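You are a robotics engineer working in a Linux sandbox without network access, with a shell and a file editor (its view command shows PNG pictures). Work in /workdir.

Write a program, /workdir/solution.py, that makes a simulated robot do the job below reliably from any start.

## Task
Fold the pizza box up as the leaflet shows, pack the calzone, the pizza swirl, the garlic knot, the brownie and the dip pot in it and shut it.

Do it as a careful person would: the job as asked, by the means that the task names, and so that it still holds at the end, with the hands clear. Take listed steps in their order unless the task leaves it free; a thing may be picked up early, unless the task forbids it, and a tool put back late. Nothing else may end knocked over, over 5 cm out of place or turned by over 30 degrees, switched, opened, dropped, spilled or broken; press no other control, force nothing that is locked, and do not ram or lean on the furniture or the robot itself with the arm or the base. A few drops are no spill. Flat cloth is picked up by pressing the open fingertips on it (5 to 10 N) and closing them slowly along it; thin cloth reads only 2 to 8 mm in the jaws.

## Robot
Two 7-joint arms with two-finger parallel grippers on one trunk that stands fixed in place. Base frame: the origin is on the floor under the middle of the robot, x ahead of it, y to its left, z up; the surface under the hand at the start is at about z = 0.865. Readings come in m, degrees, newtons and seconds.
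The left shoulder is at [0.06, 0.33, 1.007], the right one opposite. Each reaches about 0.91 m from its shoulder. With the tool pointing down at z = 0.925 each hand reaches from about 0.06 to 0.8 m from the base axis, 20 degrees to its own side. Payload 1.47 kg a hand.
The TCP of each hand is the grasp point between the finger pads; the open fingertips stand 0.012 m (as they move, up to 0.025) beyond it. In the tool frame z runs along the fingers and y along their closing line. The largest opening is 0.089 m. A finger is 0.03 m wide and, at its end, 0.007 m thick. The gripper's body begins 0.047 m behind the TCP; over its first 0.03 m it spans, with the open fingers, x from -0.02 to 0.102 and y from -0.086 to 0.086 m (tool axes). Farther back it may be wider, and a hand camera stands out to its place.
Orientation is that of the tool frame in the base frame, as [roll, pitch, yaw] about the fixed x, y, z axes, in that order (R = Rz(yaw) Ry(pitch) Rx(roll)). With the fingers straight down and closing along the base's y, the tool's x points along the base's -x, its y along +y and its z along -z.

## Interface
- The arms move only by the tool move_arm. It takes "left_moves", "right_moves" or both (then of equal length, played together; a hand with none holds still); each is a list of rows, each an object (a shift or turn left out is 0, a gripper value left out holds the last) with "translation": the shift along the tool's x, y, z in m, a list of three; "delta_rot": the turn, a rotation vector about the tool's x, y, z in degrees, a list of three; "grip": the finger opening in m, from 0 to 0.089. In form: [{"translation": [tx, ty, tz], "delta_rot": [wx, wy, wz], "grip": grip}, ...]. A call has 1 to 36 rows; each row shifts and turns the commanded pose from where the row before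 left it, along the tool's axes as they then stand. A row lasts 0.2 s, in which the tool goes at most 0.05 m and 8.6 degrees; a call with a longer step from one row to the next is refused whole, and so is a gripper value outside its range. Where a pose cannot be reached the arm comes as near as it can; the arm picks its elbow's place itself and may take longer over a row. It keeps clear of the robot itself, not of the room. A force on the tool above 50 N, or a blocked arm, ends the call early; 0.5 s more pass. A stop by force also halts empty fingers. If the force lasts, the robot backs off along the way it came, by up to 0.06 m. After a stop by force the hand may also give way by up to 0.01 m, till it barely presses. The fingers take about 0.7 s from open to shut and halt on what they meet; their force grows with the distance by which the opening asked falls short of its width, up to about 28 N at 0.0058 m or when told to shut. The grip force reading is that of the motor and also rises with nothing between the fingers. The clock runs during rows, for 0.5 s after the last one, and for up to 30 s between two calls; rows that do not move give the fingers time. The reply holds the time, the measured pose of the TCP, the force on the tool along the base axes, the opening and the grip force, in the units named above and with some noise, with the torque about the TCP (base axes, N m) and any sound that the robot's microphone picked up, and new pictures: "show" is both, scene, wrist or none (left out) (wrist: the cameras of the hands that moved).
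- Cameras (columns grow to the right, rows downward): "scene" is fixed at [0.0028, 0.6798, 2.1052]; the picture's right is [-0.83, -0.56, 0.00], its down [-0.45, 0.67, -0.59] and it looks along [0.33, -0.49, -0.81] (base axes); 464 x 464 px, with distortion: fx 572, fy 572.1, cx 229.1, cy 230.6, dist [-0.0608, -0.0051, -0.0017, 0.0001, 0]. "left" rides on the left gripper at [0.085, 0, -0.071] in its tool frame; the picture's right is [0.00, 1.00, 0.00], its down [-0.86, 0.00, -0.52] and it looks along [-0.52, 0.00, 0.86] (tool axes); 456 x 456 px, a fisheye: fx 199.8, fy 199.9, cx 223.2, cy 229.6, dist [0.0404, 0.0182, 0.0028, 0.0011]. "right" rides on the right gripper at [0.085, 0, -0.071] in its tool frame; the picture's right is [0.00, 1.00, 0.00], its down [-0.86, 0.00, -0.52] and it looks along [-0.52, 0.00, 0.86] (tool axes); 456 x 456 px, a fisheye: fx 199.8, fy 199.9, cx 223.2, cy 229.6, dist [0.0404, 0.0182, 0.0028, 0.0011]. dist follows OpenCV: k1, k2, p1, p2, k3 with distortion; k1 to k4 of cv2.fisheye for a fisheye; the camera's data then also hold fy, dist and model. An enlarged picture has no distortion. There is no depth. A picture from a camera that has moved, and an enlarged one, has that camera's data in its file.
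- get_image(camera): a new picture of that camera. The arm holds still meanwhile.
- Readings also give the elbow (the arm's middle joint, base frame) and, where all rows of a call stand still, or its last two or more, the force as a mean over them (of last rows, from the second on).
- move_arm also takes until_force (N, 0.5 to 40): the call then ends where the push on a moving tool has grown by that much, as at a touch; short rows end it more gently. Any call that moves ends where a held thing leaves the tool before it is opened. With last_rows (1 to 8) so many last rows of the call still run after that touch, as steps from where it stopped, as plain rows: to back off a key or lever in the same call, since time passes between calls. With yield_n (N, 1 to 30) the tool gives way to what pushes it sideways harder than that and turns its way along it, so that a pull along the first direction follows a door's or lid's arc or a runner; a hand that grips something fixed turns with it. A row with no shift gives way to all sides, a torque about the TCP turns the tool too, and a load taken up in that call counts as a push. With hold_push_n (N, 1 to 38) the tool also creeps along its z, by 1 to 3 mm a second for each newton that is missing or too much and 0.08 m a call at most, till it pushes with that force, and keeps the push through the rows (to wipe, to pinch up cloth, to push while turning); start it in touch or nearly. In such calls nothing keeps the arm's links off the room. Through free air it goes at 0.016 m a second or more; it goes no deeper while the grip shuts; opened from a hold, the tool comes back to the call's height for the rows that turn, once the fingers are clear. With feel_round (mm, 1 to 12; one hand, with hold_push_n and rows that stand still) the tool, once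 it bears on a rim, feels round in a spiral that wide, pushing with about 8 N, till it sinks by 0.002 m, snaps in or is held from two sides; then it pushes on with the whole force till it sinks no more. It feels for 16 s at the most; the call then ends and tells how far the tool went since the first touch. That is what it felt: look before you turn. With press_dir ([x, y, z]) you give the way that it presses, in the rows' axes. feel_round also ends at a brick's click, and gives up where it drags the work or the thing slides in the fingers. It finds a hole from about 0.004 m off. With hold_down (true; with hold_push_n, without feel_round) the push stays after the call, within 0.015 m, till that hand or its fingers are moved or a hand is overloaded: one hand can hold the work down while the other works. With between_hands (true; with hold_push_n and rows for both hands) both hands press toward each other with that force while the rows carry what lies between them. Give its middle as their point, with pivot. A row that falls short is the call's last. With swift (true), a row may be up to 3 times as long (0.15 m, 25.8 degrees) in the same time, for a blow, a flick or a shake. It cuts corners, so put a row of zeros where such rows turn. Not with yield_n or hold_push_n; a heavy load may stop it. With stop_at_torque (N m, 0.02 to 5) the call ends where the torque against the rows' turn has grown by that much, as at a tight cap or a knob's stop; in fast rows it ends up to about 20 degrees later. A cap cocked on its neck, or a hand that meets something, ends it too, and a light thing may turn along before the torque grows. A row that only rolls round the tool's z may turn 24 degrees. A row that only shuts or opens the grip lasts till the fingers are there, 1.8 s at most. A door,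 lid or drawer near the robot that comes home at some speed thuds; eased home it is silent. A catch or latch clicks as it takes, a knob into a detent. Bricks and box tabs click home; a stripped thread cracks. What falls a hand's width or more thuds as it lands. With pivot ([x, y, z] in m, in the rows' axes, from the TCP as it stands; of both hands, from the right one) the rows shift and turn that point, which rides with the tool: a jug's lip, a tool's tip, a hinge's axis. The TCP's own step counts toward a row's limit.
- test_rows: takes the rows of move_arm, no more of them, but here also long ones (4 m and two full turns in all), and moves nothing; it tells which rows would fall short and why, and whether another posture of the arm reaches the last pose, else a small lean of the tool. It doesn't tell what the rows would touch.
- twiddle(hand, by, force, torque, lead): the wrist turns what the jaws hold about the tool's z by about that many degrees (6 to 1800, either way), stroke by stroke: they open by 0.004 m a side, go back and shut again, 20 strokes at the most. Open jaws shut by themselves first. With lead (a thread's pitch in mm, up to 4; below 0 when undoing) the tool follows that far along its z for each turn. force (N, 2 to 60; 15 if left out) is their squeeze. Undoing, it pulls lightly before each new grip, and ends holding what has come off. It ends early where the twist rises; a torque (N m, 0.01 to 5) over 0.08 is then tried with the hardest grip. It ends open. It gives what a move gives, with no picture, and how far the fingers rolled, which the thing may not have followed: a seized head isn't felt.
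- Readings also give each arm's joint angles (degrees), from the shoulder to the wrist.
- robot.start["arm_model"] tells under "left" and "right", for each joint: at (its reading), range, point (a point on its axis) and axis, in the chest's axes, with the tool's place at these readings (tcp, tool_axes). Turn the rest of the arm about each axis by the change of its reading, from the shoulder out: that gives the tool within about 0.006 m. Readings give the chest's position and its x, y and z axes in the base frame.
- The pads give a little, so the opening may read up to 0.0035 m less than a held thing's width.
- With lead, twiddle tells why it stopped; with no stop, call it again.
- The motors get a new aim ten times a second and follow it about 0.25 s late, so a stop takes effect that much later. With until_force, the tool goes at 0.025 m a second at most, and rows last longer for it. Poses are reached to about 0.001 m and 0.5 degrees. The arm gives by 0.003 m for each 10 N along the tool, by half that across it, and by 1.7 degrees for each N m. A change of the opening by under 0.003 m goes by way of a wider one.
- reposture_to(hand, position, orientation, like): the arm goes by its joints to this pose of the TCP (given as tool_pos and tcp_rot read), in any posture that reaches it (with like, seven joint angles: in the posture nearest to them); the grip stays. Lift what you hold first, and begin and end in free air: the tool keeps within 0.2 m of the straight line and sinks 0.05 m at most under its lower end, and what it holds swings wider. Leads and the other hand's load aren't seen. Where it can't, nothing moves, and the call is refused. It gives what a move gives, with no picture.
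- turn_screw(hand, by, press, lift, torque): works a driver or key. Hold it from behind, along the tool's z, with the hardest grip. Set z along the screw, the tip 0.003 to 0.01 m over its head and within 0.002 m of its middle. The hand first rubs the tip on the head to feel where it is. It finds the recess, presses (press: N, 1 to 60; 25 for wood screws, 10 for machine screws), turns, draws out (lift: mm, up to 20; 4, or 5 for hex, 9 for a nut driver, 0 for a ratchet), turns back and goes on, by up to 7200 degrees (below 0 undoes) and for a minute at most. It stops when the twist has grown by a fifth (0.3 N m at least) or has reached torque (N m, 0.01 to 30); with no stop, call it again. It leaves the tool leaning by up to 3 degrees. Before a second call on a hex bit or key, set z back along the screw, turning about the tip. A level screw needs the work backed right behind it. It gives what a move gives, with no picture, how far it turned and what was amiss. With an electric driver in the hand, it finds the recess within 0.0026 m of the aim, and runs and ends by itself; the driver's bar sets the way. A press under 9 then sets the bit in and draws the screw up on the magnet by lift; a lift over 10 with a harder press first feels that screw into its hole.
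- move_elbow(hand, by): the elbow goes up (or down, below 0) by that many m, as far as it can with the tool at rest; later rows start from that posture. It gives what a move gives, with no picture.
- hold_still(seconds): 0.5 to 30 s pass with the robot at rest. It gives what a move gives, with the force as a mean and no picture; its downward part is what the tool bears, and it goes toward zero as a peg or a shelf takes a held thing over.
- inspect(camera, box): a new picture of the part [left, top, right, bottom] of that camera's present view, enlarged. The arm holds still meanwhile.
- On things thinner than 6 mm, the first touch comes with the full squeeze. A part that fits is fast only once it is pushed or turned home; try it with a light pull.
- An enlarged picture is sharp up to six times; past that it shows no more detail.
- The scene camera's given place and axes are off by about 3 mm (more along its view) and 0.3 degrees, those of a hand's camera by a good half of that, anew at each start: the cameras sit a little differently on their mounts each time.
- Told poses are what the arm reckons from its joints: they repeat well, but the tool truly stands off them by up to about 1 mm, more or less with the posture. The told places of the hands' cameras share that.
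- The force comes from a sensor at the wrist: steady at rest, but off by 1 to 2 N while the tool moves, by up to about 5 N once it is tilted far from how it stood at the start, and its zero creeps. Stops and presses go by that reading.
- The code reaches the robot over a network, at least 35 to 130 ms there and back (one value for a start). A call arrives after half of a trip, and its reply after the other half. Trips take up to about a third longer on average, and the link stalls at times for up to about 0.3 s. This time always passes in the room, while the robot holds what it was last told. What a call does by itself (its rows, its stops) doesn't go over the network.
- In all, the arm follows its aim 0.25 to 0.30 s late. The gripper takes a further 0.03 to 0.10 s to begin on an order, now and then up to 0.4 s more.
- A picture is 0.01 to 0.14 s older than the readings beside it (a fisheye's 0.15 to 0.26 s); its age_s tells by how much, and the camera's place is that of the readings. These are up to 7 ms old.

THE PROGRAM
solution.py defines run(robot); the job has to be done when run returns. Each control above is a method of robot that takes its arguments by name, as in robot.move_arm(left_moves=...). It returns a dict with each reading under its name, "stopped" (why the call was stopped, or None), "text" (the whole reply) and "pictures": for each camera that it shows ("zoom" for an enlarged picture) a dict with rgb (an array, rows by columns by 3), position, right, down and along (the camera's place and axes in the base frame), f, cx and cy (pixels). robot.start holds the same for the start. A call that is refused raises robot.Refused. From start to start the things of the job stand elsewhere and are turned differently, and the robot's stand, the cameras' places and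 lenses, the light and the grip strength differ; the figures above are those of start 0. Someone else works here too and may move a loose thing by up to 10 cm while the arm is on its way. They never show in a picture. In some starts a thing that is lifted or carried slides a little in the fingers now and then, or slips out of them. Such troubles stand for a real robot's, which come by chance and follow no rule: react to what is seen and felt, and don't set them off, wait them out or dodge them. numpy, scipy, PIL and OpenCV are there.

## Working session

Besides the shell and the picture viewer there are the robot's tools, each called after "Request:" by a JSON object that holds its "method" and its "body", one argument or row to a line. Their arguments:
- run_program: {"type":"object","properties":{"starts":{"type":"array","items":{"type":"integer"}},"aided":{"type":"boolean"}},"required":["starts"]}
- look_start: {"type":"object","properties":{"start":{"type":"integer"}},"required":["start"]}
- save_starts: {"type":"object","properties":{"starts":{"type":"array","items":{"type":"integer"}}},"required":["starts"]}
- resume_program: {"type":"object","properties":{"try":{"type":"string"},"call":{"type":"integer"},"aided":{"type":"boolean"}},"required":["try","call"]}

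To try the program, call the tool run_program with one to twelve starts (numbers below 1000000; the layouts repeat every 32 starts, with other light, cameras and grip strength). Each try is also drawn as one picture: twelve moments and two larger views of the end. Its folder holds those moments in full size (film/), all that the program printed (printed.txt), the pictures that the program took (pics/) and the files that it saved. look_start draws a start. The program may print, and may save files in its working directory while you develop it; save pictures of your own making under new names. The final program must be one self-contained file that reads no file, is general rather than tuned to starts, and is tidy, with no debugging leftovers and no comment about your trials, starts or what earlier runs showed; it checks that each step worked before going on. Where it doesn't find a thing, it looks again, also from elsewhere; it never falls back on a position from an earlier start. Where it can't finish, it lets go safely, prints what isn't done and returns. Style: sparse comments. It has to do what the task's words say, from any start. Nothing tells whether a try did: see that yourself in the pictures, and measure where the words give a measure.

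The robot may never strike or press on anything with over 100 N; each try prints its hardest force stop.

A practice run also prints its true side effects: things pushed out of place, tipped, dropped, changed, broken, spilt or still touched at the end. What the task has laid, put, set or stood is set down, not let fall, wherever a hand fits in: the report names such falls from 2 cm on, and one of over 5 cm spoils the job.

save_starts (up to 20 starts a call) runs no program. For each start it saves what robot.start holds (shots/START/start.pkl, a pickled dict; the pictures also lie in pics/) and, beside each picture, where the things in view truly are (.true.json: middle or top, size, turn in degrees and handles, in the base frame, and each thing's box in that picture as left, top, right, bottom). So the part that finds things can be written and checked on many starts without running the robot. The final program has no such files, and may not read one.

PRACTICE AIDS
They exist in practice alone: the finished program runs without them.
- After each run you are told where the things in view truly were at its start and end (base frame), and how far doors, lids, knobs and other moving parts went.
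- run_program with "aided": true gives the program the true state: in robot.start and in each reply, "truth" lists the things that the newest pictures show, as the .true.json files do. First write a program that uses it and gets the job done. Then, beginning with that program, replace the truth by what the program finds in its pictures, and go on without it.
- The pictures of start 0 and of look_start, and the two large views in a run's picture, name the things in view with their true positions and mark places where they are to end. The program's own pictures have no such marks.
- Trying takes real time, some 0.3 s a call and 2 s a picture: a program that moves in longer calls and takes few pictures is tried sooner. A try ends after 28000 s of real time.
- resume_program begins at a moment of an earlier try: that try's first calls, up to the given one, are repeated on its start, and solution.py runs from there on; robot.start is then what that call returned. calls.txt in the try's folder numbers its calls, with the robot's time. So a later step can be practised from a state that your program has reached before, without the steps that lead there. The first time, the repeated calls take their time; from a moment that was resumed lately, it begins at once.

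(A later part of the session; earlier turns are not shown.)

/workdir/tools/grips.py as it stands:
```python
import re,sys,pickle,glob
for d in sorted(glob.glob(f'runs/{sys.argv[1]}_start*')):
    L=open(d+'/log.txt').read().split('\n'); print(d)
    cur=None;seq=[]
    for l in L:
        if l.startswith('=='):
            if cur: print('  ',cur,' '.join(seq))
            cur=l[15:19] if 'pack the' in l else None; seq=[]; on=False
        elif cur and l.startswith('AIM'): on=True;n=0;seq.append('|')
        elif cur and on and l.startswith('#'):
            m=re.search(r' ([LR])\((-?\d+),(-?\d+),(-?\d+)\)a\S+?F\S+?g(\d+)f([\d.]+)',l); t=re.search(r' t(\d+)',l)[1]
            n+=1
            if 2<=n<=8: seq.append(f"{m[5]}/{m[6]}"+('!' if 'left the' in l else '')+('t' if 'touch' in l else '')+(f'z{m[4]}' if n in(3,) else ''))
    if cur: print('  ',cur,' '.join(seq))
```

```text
truly, at the start (base frame, m): pizza box middle [0.53, -0.027, 0.866], turned -82.0 degrees; calzone middle [0.441, 0.408, 0.888], turned -7.0 degrees; pizza box inside top [0.532, -0.027, 0.868], turned -82.0 degrees; pizza swirl middle [0.453, 0.25, 0.886], turned -97.0 degrees; garlic knot middle [0.373, 0.267, 0.888], turned -97.0 degrees; brownie middle [0.388, 0.344, 0.887], turned -97.0 degrees; dip pot middle [0.468, 0.328, 0.888], turned -97.0 degrees; pizza box wall top middle [0.389, -0.047, 0.866], turned to -0.0 degrees (shut 90.0, open 0.0); pizza box front wall middle [0.416, -0.043, 0.866], turned to -0.0 degrees (shut 90.0, open 0.0); pizza box inner wall middle [0.362, -0.051, 0.866], turned to 0.0 degrees (shut 90.0, open 0.0); pizza box left front ear middle [0.399, 0.066, 0.866], turned to -0.0 degrees (shut 90.0, open 0.0); pizza box left side middle [0.515, 0.082, 0.866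], turned to 0.0 degrees (shut 90.0, open 0.0); pizza box right front ear middle [0.429, -0.153, 0.866], turned to -0.0 degrees (shut 90.0, open 0.0); serving board middle [0.427, 0.336, 0.871], turned -101.0 degrees; pizza box right side middle [0.546, -0.137, 0.866], turned to 0.0 degrees (shut 90.0, open 0.0); pizza box back wall middle [0.645, -0.011, 0.866], turned to -0.0 degrees (shut 90.0, open 0.0)
truly, at the end (base frame, m): pizza box right lid wing middle [0.48, -0.179, 0.893], turned to 93.9 degrees (shut 90.0, open 0.0); pizza box left lid wing middle [0.485, -0.018, 0.893], turned to 94.3 degrees (shut 90.0, open 0.0); pizza box right side middle [0.475, -0.184, 0.891], turned to 90.6 degrees (shut 90.0, open 0.0); pizza box left side middle [0.481, -0.012, 0.891], turned to 90.0 degrees (shut 90.0, open 0.0); pizza box lid middle [0.485, -0.098, 0.912], turned to 94.1 degrees (shut 90.0, open 0.0); pizza box wall top middle [0.389, -0.095, 0.915], turned to 82.9 degrees (shut 90.0, open 0.0); pizza box back wall middle [0.571, -0.101, 0.891], turned to 87.5 degrees (shut 90.0, open 0.0); pizza box lid flap middle [0.398, -0.096, 0.89], turned to 85.6 degrees (shut 90.0, open 0.0); pizza box inner wall middle [0.393, -0.095, 0.892], turned to 96.2 degrees (shut 90.0, open 0.0); pizza box front wall middle [0.386, -0.095, 0.891], turned to 89.4 degrees (shut 90.0, open 0.0); slice of bread middle [0.645, 0.29, 0.893], turned -80.0 degrees; serving board middle [0.427, 0.336, 0.871], turned -101.0 degrees; wooden board middle [0.735, 0.27, 0.876], turned -2.0 degrees; bread roll middle [0.795, 0.26, 0.91]
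truly, parts that move: pizza box wall top turns from 90 (shut) to 0 (open) degrees: -0 at the start, -0 to 92 on the way, 82.9 at the end; pizza box front wall turns from 90 (shut) to 0 (open) degrees: -0 at the start, -0 to 90.5 on the way, 89.4 at the end; pizza box inner wall turns from 90 (shut) to 0 (open) degrees: 0 at the start, 0 to 109.4 on the way, 96.2 at the end; pizza box left front ear turns from 90 (shut) to 0 (open) degrees: -0 at the start, -69.9 to 155 on the way, 89.6 at the end; pizza box left side turns from 90 (shut) to 0 (open) degrees: 0 at the start, 0 to 158.1 on the way, 90 at the end; pizza box right front ear turns from 90 (shut) to 0 (open) degrees: -0 at the start, -69.4 to 156.9 on the way, 89.6 at the end; pizza box right side turns from 90 (shut) to 0 (open) degrees: 0 at the start, 0 to 158 on the way, 90.6 at the end; pizza box back wall turns from 90 (shut) to 0 (open) degrees: -0 at the start, -0.3 to 89.7 on the way, 87.5 at the end

start 64: the program ran to its end; ended at 578 s after 257 calls; force stops 0; side effects: none; picture: runs/060_start64/film.png
truly, at the start (base frame, m): pizza box middle [0.454, -0.167, 0.866], turned -86.0 degrees; calzone middle [0.4, 0.377, 0.888], turned 11.0 degrees; pizza box inside top [0.456, -0.167, 0.868], turned -86.0 degrees; pizza swirl middle [0.459, 0.229, 0.886], turned -79.0 degrees; garlic knot middle [0.377, 0.221, 0.888], turned -79.0 degrees; brownie middle [0.368, 0.299, 0.887], turned -79.0 degrees; dip pot middle [0.45, 0.308, 0.888], turned -79.0 degrees; pizza box left front ear middle [0.329, -0.065, 0.866], turned to -0.0 degrees (shut 90.0, open 0.0); pizza box left side middle [0.446, -0.056, 0.866], turned to 0.0 degrees (shut 90.0, open 0.0); pizza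 box front wall middle [0.339, -0.175, 0.866], turned to -0.0 degrees (shut 90.0, open 0.0); pizza box wall top middle [0.311, -0.177, 0.866], turned to -0.0 degrees (shut 90.0, open 0.0); serving board middle [0.408, 0.303, 0.871], turned -83.0 degrees; pizza box inner wall middle [0.285, -0.179, 0.866], turned to -0.0 degrees (shut 90.0, open 0.0); pizza box left back ear middle [0.561, -0.048, 0.866], turned to 0.0 degrees (shut 90.0, open 0.0); pizza box back wall middle [0.57, -0.159, 0.866], turned to -0.0 degrees (shut 90.0, open 0.0); pizza box right front ear middle [0.345, -0.285, 0.866], turned to -0.0 degrees (shut 90.0, open 0.0)
truly, at the end (base frame, m): pizza box left lid wing middle [0.438, -0.07, 0.895], turned to 93.4 degrees (shut 90.0, open 0.0); pizza box right lid wing middle [0.435, -0.232, 0.895], turned to 94.8 degrees (shut 90.0, open 0.0); pizza box left side middle [0.434, -0.065, 0.891], turned to 90.0 degrees (shut 90.0, open 0.0); pizza box right side middle [0.431, -0.238, 0.891], turned to 90.1 degrees (shut 90.0, open 0.0); pizza box lid middle [0.439, -0.151, 0.913], turned to 93.4 degrees (shut 90.0, open 0.0); pizza box wall top middle [0.344, -0.15, 0.915], turned to 84.0 degrees (shut 90.0, open 0.0); pizza box back wall middle [0.525, -0.153, 0.891], turned to 87.4 degrees (shut 90.0, open 0.0); pizza box lid flap middle [0.352, -0.15, 0.892], turned to 86.3 degrees (shut 90.0, open 0.0); pizza box inner wall middle [0.348, -0.15, 0.892], turned to 95.1 degrees (shut 90.0, open 0.0); pizza box front wall middle [0.34, -0.15, 0.891], turned to 89.4 degrees (shut 90.0, open 0.0); slice of bread middle [0.645, 0.24, 0.893], turned -80.0 degrees; serving board middle [0.408, 0.303, 0.871], turned -83.0 degrees; wooden board middle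 [0.735, 0.22, 0.876], turned -2.0 degrees
truly, parts that move: pizza box left front ear turns from 90 (shut) to 0 (open) degrees: -0 at the start, -69.1 to 155.7 on the way, 89.6 at the end; pizza box left side turns from 90 (shut) to 0 (open) degrees: 0 at the start, 0 to 157.9 on the way, 90 at the end; pizza box front wall turns from 90 (shut) to 0 (open) degrees: -0 at the start, -0 to 90.5 on the way, 89.4 at the end; pizza box wall top turns from 90 (shut) to 0 (open) degrees: -0 at the start, -0 to 91.1 on the way, 84 at the end; pizza box inner wall turns from 90 (shut) to 0 (open) degrees: -0 at the start, -0 to 109.6 on the way, 95.1 at the end; pizza box left back ear turns from 90 (shut) to 0 (open) degrees: 0 at the start, -69.1 to 153.7 on the way, 89.4 at the end; pizza box back wall turns from 90 (shut) to 0 (open) degrees: -0 at the start, -0.3 to 90 on the way, 87.4 at the end; pizza box right front ear turns from 90 (shut) to 0 (open) degrees: -0 at the start, -70.6 to 155.8 on the way, 89.6 at the end

start 76: the program ran to its end; ended at 685 s after 325 calls; force stops 0; side effects: none; picture: runs/060_start76/film.png
truly, at the start (base frame, m): pizza box middle [0.551, -0.32, 0.866], turned -75.0 degrees; calzone middle [0.5, 0.07, 0.888], turned 19.0 degrees; pizza box inside top [0.552, -0.32, 0.868], turned -75.0 degrees; pizza swirl middle [0.58, -0.068, 0.886], turned -71.0 degrees; garlic knot middle [0.501, -0.088, 0.888], turned -71.0 degrees; brownie middle [0.48, -0.012, 0.887], turned -71.0 degrees; dip pot middle [0.56, 0.009, 0.888], turned -71.0 degrees; pizza box left front ear middle [0.409, -0.243, 0.866], turned to -0.0 degrees (shut 90.0, open 0.0); serving board middle [0.519, -0.002, 0.871], turned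 -75.0 degrees; pizza box inner wall middle [0.386, -0.363, 0.866], turned to -0.0 degrees (shut 90.0, open 0.0); pizza box wall top middle [0.412, -0.356, 0.866], turned to -0.0 degrees (shut 90.0, open 0.0); pizza box front wall middle [0.439, -0.349, 0.866], turned to -0.0 degrees (shut 90.0, open 0.0); pizza box left side middle [0.523, -0.213, 0.866], turned to 0.0 degrees (shut 90.0, open 0.0); pizza box right front ear middle [0.465, -0.457, 0.866], turned to -0.0 degrees (shut 90.0, open 0.0)
truly, at the end (base frame, m): pizza box middle [0.499, -0.25, 0.866], turned -91.0 degrees; calzone middle [0.503, -0.247, 0.879], turned -90.0 degrees; pizza box inside top [0.5, -0.25, 0.868], turned -91.0 degrees; pizza swirl middle [0.587, -0.132, 0.874], turned 95.0 degrees; garlic knot middle [0.454, -0.283, 0.879], turned -74.0 degrees; brownie middle [0.454, -0.211, 0.878], turned -91.0 degrees; dip pot middle [0.554, -0.213, 0.879], turned -71.0 degrees; pizza box left back ear middle [0.588, -0.193, 0.89], turned to 89.3 degrees (shut 90.0, open 0.0); pizza box left side middle [0.5, -0.164, 0.891], turned to 91.4 degrees (shut 90.0, open 0.0); pizza box left lid wing middle [0.704, -0.172, 0.948], turned to 93.9 degrees (shut 90.0, open 0.0); pizza box back wall middle [0.611, -0.252, 0.878], turned to 28.6 degrees (shut 90.0, open 0.0); serving board middle [0.519, -0.002, 0.871], turned -75.0 degrees; pizza box lid middle [0.709, -0.253, 0.93], turned to -0.9 degrees (shut 90.0, open 0.0); pizza box right back ear middle [0.587, -0.311, 0.891], turned to 88.8 degrees (shut 90.0, open 0.0); pizza box wall top middle [0.41, -0.249, 0.915], turned to 81.4 degrees (shut 90.0, open 0.0); pizza box inner wall middle [0.414, -0.249, 0.892], turned to 97.7 degrees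 (shut 90.0, open 0.0)
truly, parts that move: pizza box left front ear turns from 90 (shut) to 0 (open) degrees: -0 at the start, -64.7 to 172 on the way, 89.6 at the end; pizza box inner wall turns from 90 (shut) to 0 (open) degrees: -0 at the start, -0 to 109.8 on the way, 97.7 at the end; pizza box wall top turns from 90 (shut) to 0 (open) degrees: -0 at the start, -0 to 92.1 on the way, 81.4 at the end; pizza box front wall turns from 90 (shut) to 0 (open) degrees: -0 at the start, -0.1 to 90.5 on the way, 89.5 at the end; pizza box left side turns from 90 (shut) to 0 (open) degrees: 0 at the start, 0 to 156.6 on the way, 91.4 at the end; pizza box right front ear turns from 90 (shut) to 0 (open) degrees: -0 at the start, -43.7 to 155.9 on the way, 89.6 at the end; pizza box right side turns from 90 (shut) to 0 (open) degrees: 0 at the start, 0 to 150.7 on the way, 89.7 at the end; pizza box right back ear turns from 90 (shut) to 0 (open) degrees: 0 at the start, -43.6 to 154.7 on the way, 88.8 at the end
```

```bash
cd /workdir; ./st 060_start76 12 95 200
```

```text
== 12 pack the calzone
#149 t437 R(-9,-235,199)a(-181,0,0)F(0,0,0)g60f0.0 box(0,0,0) cal(-3,319,23)
#150 t441 L(-67,283,186)a(179,0,0)F(0,0,1)g80f0.1 box(0,0,0) cal(-3,319,23)
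SPY 151 dip0.83(-1,-1) bro0.76(4,0) gar0.76(-1,2) cal0.70(0,1) piz0.65(0,1)
#152 t445 L(-59,628,222)a(179,0,0)F(0,0,0)g60f0.0 box(0,0,0) cal(-3,319,23)
#153 t446 R(-9,-235,200)a(-181,0,0)F(0,0,0)g60f0.1 box(0,0,0) cal(-3,319,23)
#154 t447 L(-59,628,222)a(179,0,0)F(0,0,0)g60f0.1 R(-9,-235,199)a(-181,0,0)F(0,0,0)g60f0.0 box(0,0,0) cal(-3,319,23) REPOSTURE (-20,-5,0,103,0,82,-19)(-13,-5,-7,103,-1,82,-18)
#155 t451 R(-83,292,105)a(-162,0,0)F(0,0,0)g70f0.0 box(0,0,0) cal(-3,319,23)
SPY 156 dip0.99(-1,1) gar0.97(0,7) cal0.89(0,3) bro0.89(3,3) piz0.71(-5,7)
#157 t453 R(-4,322,73)a(-162,0,0)F(-1,0,1)g70f0.0 box(0,0,0) cal(-3,319,23)
SPY 158 dip1.00(0,2) cal0.87(4,4)
AIM (array([ -3.7, 322.1,   5.4]), (np.float64(-161.14583333333334), 0, 0))
#159 t454 R(-4,322,38)a(-162,0,0)F(0,0,0)g53f0.1 box(0,0,0) cal(-3,319,23)
#160 t456 R(-4,322,11)a(-162,0,0)F(0,-1,1)g53f0.0 box(0,0,0) cal(-3,319,23) !! touch 
#161 t458 R(-4,322,15)a(-162,0,0)F(0,0,0)g37f2.0 box(0,0,0) cal(-5,322,23)t1
#162 t459 L(-59,628,222)a(179,0,0)F(0,0,1)g60f0.0 R(-4,322,15)a(-162,0,0)F(0,0,0)g37f2.5 box(0,0,0) cal(-5,322,23)t1
#163 t460 L(-59,628,222)a(179,0,0)F(0,0,0)g60f0.0 R(-4,322,15)a(-162,0,0)F(0,0,0)g37f2.8 box(0,0,0) cal(-5,322,23)t1
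#164 t461 R(-4,322,24)a(-162,0,0)F(0,0,0)g37f2.5 box(0,0,0) cal(-6,322,32)t1
#165 t465 R(2,135,50)a(-271,0,0)F(0,0,0)g37f2.3 box(0,0,0) cal(1,137,57)t1
GLANCE 6 [ 1.1 -1.1  0.1] 0.60
#167 t468 R(5,0,63)a(-270,0,0)F(0,0,0)g37f1.9 box(0,0,0) cal(4,2,71)t1
#168 t469 R(5,0,38)a(-270,0,0)F(0,0,0)g37f2.8 box(0,0,0) cal(5,2,46)t1
#169 t472 R(5,1,12)a(-270,0,0)F(0,0,0)g37f0.6 box(0,0,0) cal(4,2,14) !! stopped in row 7 (right hand): the held thing left the tool
#170 t474 R(5,1,76)a(-270,0,0)F(0,0,0)g47f0.0 box(0,0,0) cal(4,2,14)
#171 t478 R(-71,0,124)a(-181,0,0)F(0,0,0)g80f0.0 box(0,0,0) cal(4,2,14)
GLANCE 6 [-0.8  1.1  0.1] 0.53
SPY 173 cal0.77(2,1)
== 13 pack the pizza swirl
#174 t480 L(-60,501,221)a(179,0,0)F(0,0,0)g60f0.0 box(0,0,0) piz(79,182,21)
#175 t481 R(-71,0,124)a(-181,0,0)F(0,0,0)g80f0.0 box(0,0,0) piz(79,182,21)
#176 t484 R(-9,167,104)a(-166,0,0)F(0,0,0)g78f0.0 box(0,0,0) piz(79,182,21)
SPY 177 dip1.04(0,-1) bro0.92(0,0) gar0.91(0,1) piz0.89(1,0)
#178 t487 R(80,182,72)a(-181,0,0)F(0,0,0)g78f0.0 box(0,0,0) piz(79,182,21)
SPY 179 piz0.86(4,0) gar0.80(4,2)
AIM (array([ 80.1, 182.2,   7.7]), (np.int64(-180), 0, 0))
#180 t488 R(79,182,39)a(-181,0,0)F(0,0,0)g60f0.1 box(0,0,0) piz(79,182,21)
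#181 t490 R(80,182,11)a(-181,0,0)F(0,0,1)g60f0.1 box(0,0,0) piz(79,182,21)
#182 t492 R(80,182,11)a(-181,0,0)F(0,0,2)g44f1.5 box(0,0,0) piz(80,183,21)
#183 t493 L(-60,501,221)a(179,0,0)F(0,0,0)g60f0.0 R(80,182,11)a(-181,0,0)F(0,0,2)g44f1.4 box(0,0,0) piz(80,183,21)
#184 t494 L(-60,501,221)a(179,0,0)F(0,0,0)g60f0.1 R(80,182,11)a(-181,0,0)F(0,0,2)g44f1.2 box(0,0,0) piz(80,183,21)
#185 t496 R(79,182,21)a(-181,0,0)F(0,0,0)g44f1.6 box(0,0,0) piz(79,183,31)
#186 t497 R(74,135,43)a(-181,0,0)F(0,0,0)g44f0.1 box(0,-1,0) piz(89,111,11)t176
#187 t498 L(-60,501,221)a(179,0,0)F(0,0,0)g60f0.1 R(74,135,44)a(-181,0,0)F(0,0,0)g44f0.0 box(0,-1,0) piz(87,118,9)t180
#188 t499 L(-60,501,221)a(179,0,0)F(0,0,0)g60f0.0 R(74,135,44)a(-181,0,0)F(0,0,0)g44f0.1 box(0,-1,0) piz(87,118,9)t180
#189 t500 R(74,135,44)a(-181,0,0)F(0,0,0)g44f0.1 box(0,-1,0) piz(87,118,9)t180 !! stopped in row 1 (right hand): the held thing left the tool
#190 t502 R(75,135,76)a(-181,0,0)F(0,0,0)g54f0.1 box(0,-1,0) piz(87,118,9)t180
#191 t504 R(-70,0,125)a(-181,0,0)F(0,0,0)g80f0.0 box(0,-1,0) piz(87,118,9)t180
GLANCE 6 [0.  0.8 0.1] 0.54
SPY 193 cal0.97(2,0)
   CHECK FAILED
== 13 pack the pizza swirl
#194 t507 R(-9,-235,200)a(-181,0,0)F(0,0,0)g60f0.0 box(0,-1,0) piz(87,118,9)t180
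#195 t509 L(-67,283,185)a(179,0,0)F(0,0,0)g80f0.1 box(0,-1,0) piz(87,118,9)t180
SPY 196 dip1.04(-1,-2) bro0.96(2,0) gar0.95(-1,1) cal0.68(2,17) piz0.51(-5,9)
#197 t512 L(-60,436,219)a(179,0,0)F(0,0,0)g60f0.1 box(0,-1,0) piz(87,118,9)t180
#198 t513 R(-9,-235,199)a(-181,0,0)F(0,0,0)g60f0.0 box(0,-1,0) piz(87,118,9)t180
#199 t515 L(-60,436,219)a(179,0,0)F(0,0,0)g60f0.1 R(-9,-235,199)a(-181,0,0)F(0,0,0)g60f0.1 box(0,-1,0) piz(87,118,9)t180 REPOSTURE (-20,-5,0,103,0,82,-19)(-17,-5,-3,103,0,82,-19)
#200 t517 R(39,54,105)a(-121,0,0)F(0,0,0)g78f0.0 box(0,-1,0) piz(87,118,9)t180
SPY 201 cal0.85(10,13) gar0.84(0,1) piz0.64(-1,2) bro0.54(1,-15)
#202 t519 R(86,120,72)a(-136,0,0)F(0,0,0)g78f0.0 box(0,-1,0) piz(87,118,9)t180
SPY 203 piz0.58(7,5) cal0.53(18,18)
AIM (array([ 85.9, 119. ,  -3.1]), (np.int64(-135), 0, 0))
#204 t521 R(86,119,33)a(-136,0,0)F(0,0,0)g60f0.0 box(0,-1,0) piz(87,118,9)t180
#205 t523 R(86,119,11)a(-136,0,0)F(0,0,1)g60f0.1 box(0,-1,0) piz(87,118,9)t180 !! touch 
#206 t524 R(85,119,74)a(-136,0,0)F(0,0,0)g60f0.0 box(0,-1,0) piz(87,118,9)t180
   CHECK FAILED
== 13 pack the pizza swirl
#207 t525 R(86,119,125)a(-136,0,0)F(0,0,0)g60f0.1 box(0,-1,0) piz(87,118,9)t180
#208 t526 L(-60,436,220)a(179,0,0)F(0,0,0)g60f0.0 R(86,119,125)a(-136,0,0)F(0,0,0)g60f0.0 box(0,-1,0) piz(87,118,9)t180 REPOSTURE (21,17,0,88,0,75,-23)(20,17,0,88,0,75,-23)
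#209 t528 R(20,81,104)a(-151,0,0)F(0,0,0)g78f0.0 box(0,-1,0) piz(87,118,9)t180
SPY 210 bro0.93(2,-2) gar0.89(0,0) cal0.64(11,13) dip0.63(0,-5) piz0.62(0,0)
#211 t529 R(87,119,73)a(-136,0,0)F(0,0,1)g78f0.2 box(0,-1,0) piz(87,118,9)t180
SPY 212 cal0.73(22,17) piz0.57(8,6)
AIM (array([ 85.3, 117.9,  -6.5]), (np.int64(-135), 0, 0))
#213 t531 R(86,118,31)a(-136,0,0)F(0,0,1)g60f0.1 box(0,-1,0) piz(87,118,9)t180
#214 t533 R(85,118,11)a(-136,0,0)F(-1,0,1)g60f0.2 box(0,-1,0) piz(87,118,9)t180 !! touch 
#215 t535 R(85,118,74)a(-136,0,0)F(0,0,0)g60f0.1 box(0,-1,0) piz(87,118,9)t180
   CHECK FAILED
== 14 pack the garlic knot
#216 t536 R(85,117,124)a(-136,0,0)F(0,0,0)g60f0.1 box(0,-1,0) gar(0,161,23)
#217 t538 R(-86,160,103)a(-181,0,0)F(0,0,0)g72f0.0 box(0,-1,0) gar(0,161,23)
SPY 218 bro0.91(1,-1) gar0.87(0,1) cal0.87(2,9) dip0.81(-3,-2)
#219 t541 R(-1,162,72)a(-181,0,0)F(0,0,0)g72f0.0 box(0,-1,0) gar(0,161,23)
SPY 220 gar0.89(1,1) piz0.62(4,5) bro0.56(21,7)
AIM (array([ -0.2, 161.9,  10.2]), (np.int64(-180), 0, 0))
#221 t542 R(0,162,43)a(-181,0,0)F(0,0,0)g56f0.1 box(0,-1,0) gar(0,161,23)
#222 t544 R(-1,162,14)a(-181,0,0)F(0,0,0)g56f0.1 box(0,-1,0) gar(0,161,23)
#223 t546 R(0,162,14)a(-181,0,0)F(0,0,2)g38f1.7 box(0,-1,0) gar(0,163,23)
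#224 t548 L(-60,436,220)a(179,0,0)F(0,0,0)g60f0.1 R(-1,162,14)a(-181,0,0)F(0,0,1)g38f1.9 box(0,-1,0) gar(0,163,23)
#225 t549 L(-60,436,220)a(179,0,0)F(0,0,0)g60f0.1 R(-1,162,14)a(-181,0,0)F(0,0,1)g38f1.4 box(0,-1,0) gar(0,163,23)
#226 t550 R(0,162,23)a(-181,0,0)F(0,0,0)g38f2.0 box(0,-1,0) gar(0,163,32)
#227 t551 R(-7,135,44)a(-181,0,0)F(0,0,0)g38f1.2 box(0,-1,0) gar(-7,136,53)
GLANCE 6 [-0.4 -1.5  0. ] 0.57
#229 t554 R(-45,-36,58)a(-181,0,0)F(0,0,0)g38f1.8 box(0,-1,0) gar(-44,-36,67)
#230 t555 R(-45,-36,33)a(-181,0,0)F(0,0,0)g38f1.7 box(0,-1,0) gar(-44,-36,41)
```

```bash
cd /workdir && for s in 40 46 49 67 53 57 58 61 62 63 64 76; do echo "$s: fails $(grep -c 'CHECK FAILED' runs/060_start$s/log.txt) $(grep -B99 'CHECK FAILED' runs/060_start$s/log.txt | grep -E '^==|CHECK' | grep -B1 CHECK | grep '^==' | cut -c4-6 | tr '\n' ' ') odd: $(grep -o '!! .*' runs/060_start$s/log.txt | grep -v -e '!! touch' -e click | cut -c4-60 | sed 's/[0-9.]\+/N/g' | sort | uniq -c | tr '\n' ';' | tr -s ' ')"; done; python3 tools/grips.py 060 | tail -30
```

```text
40: fails 0  odd:  1 stopped in row N (left hand): the held thing left the too;
46: fails 0  odd:  1 stopped in row N (left hand): the held thing left the too;
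49: fails 0  odd:  1 stopped in row N (left hand): the held thing left the too;
67: fails 0  odd:  1 stopped in row N (left hand): the held thing left the too;
53: fails 1 13   odd:  1 stopped in row N (left hand): the held thing left the too;
57: fails 0  odd:  1 stopped in row N (left hand): the held thing left the too;
58: fails 0  odd:  1 stopped in row N (left hand): the held thing left the too;
61: fails 0  odd:  1 stopped in row N (left hand): the held thing left the too;
62: fails 1 12   odd:  1 stopped in row N (left hand): the held thing left the to; 3 stopped in row N (right hand): the held thing left the to;
63: fails 0  odd: 
64: fails 0  odd: 
76: fails 7 8 c 13  13  13  17  17  17   odd:  1 stopped in row N (left hand): the held thing left the too; 3 stopped in row N (right hand): the held thing left the to;
   pizz | 61/0.0 44/1.0!z12 60/0.0 60/0.0 44/1.8! 44/1.6 44/1.1
   garl | 56/0.0 38/18.3z17 60/0.1 60/0.0 60/0.2 60/0.1 40/0.4!
   brow | 54/0.0 39/1.6z15 39/1.0 39/1.2 39/0.8 39/1.7 39/1.0
   dip  | 60/0.1 46/7.4z15 46/7.4 46/7.4 46/6.9 46/7.7 46/7.1
runs/060_start63
   calz | 53/0.0t 38/1.6z16 38/1.5 38/1.7 38/1.5 38/1.6 38/2.1
   pizz | 60/0.2 44/1.7z13 44/1.1 44/1.2 44/1.0 44/0.6 44/1.0
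   garl | 56/0.1 40/2.1z13 40/0.7 40/1.6 40/1.6 40/0.9 40/1.4
   brow | 55/0.0 39/1.4z16 39/1.7 39/1.5 39/0.9 39/1.9 39/1.5
   dip  | 60/0.0 46/5.2z13 46/5.2 46/4.5 46/4.7 46/4.6 46/4.8
runs/060_start64
   calz | 53/0.0t 38/1.7z16 38/2.2 38/1.2 38/1.0 38/1.5 38/1.6
   pizz | 61/0.4t 44/1.4z16 44/1.1 44/1.9 44/0.8 44/1.0 44/1.5
   garl | 56/0.0 40/1.8z13 40/1.0 40/0.9 40/0.6 40/1.0 40/0.9
   brow | 54/0.1 39/1.1z14 39/1.6 39/1.8 39/1.4 39/1.0 39/0.6
   dip  | 60/0.2t 46/5.9z16 46/6.1 46/5.6 46/6.2 46/5.8 46/6.1
runs/060_start67
   calz | 53/0.0t 38/2.0z15 38/1.8 38/1.8 38/1.4 38/1.6 38/1.2
   pizz | 61/1.0t 44/1.3z16 60/0.1 60/0.0 44/1.6 44/1.4 44/0.8
   garl | 56/0.0 40/1.2z15 40/1.2 40/1.2 40/1.3! 40/1.0 40/0.9
   brow | 55/0.0 39/1.2z16 39/1.5 39/1.3 39/1.6 39/1.5 39/1.2
   dip  | 60/0.0 46/4.9z15 46/5.2 46/5.5 46/4.7 46/5.1 46/5.0
runs/060_start76
   calz | 53/0.0t 37/2.0z15 60/0.0 60/0.0 37/2.5 37/2.3 37/1.9
   pizz | 60/0.1 44/1.5z11 60/0.0 60/0.1 44/1.6 44/0.1 60/0.1
   pizz | 60/0.1t 60/0.0z74
   pizz | 60/0.2t 60/0.1z74
   garl | 56/0.1 38/1.7z14 60/0.1 60/0.1 38/2.0 38/1.2 38/1.8
   brow | 55/0.1 39/1.5z16 60/0.1 60/0.1 39/1.4 39/1.0 39/1.3
   dip  | 60/0.0 46/10.2z15 60/0.0 60/0.0 46/10.3 46/10.4 46/10.3
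```

```bash
cd /workdir && ls && wc -l src/*.py
```

```text
__pycache__
dev
last
log
mk
pics
rs
rs2
runs
shots
solution.py
src
st
start0
tools
view
   52 src/a_base.py
  104 src/b_model.py
  205 src/c_vision.py
   98 src/c_wfood.py
  220 src/d_arms.py
  592 src/e_job.py
    9 src/z_run.py
 1280 total
```

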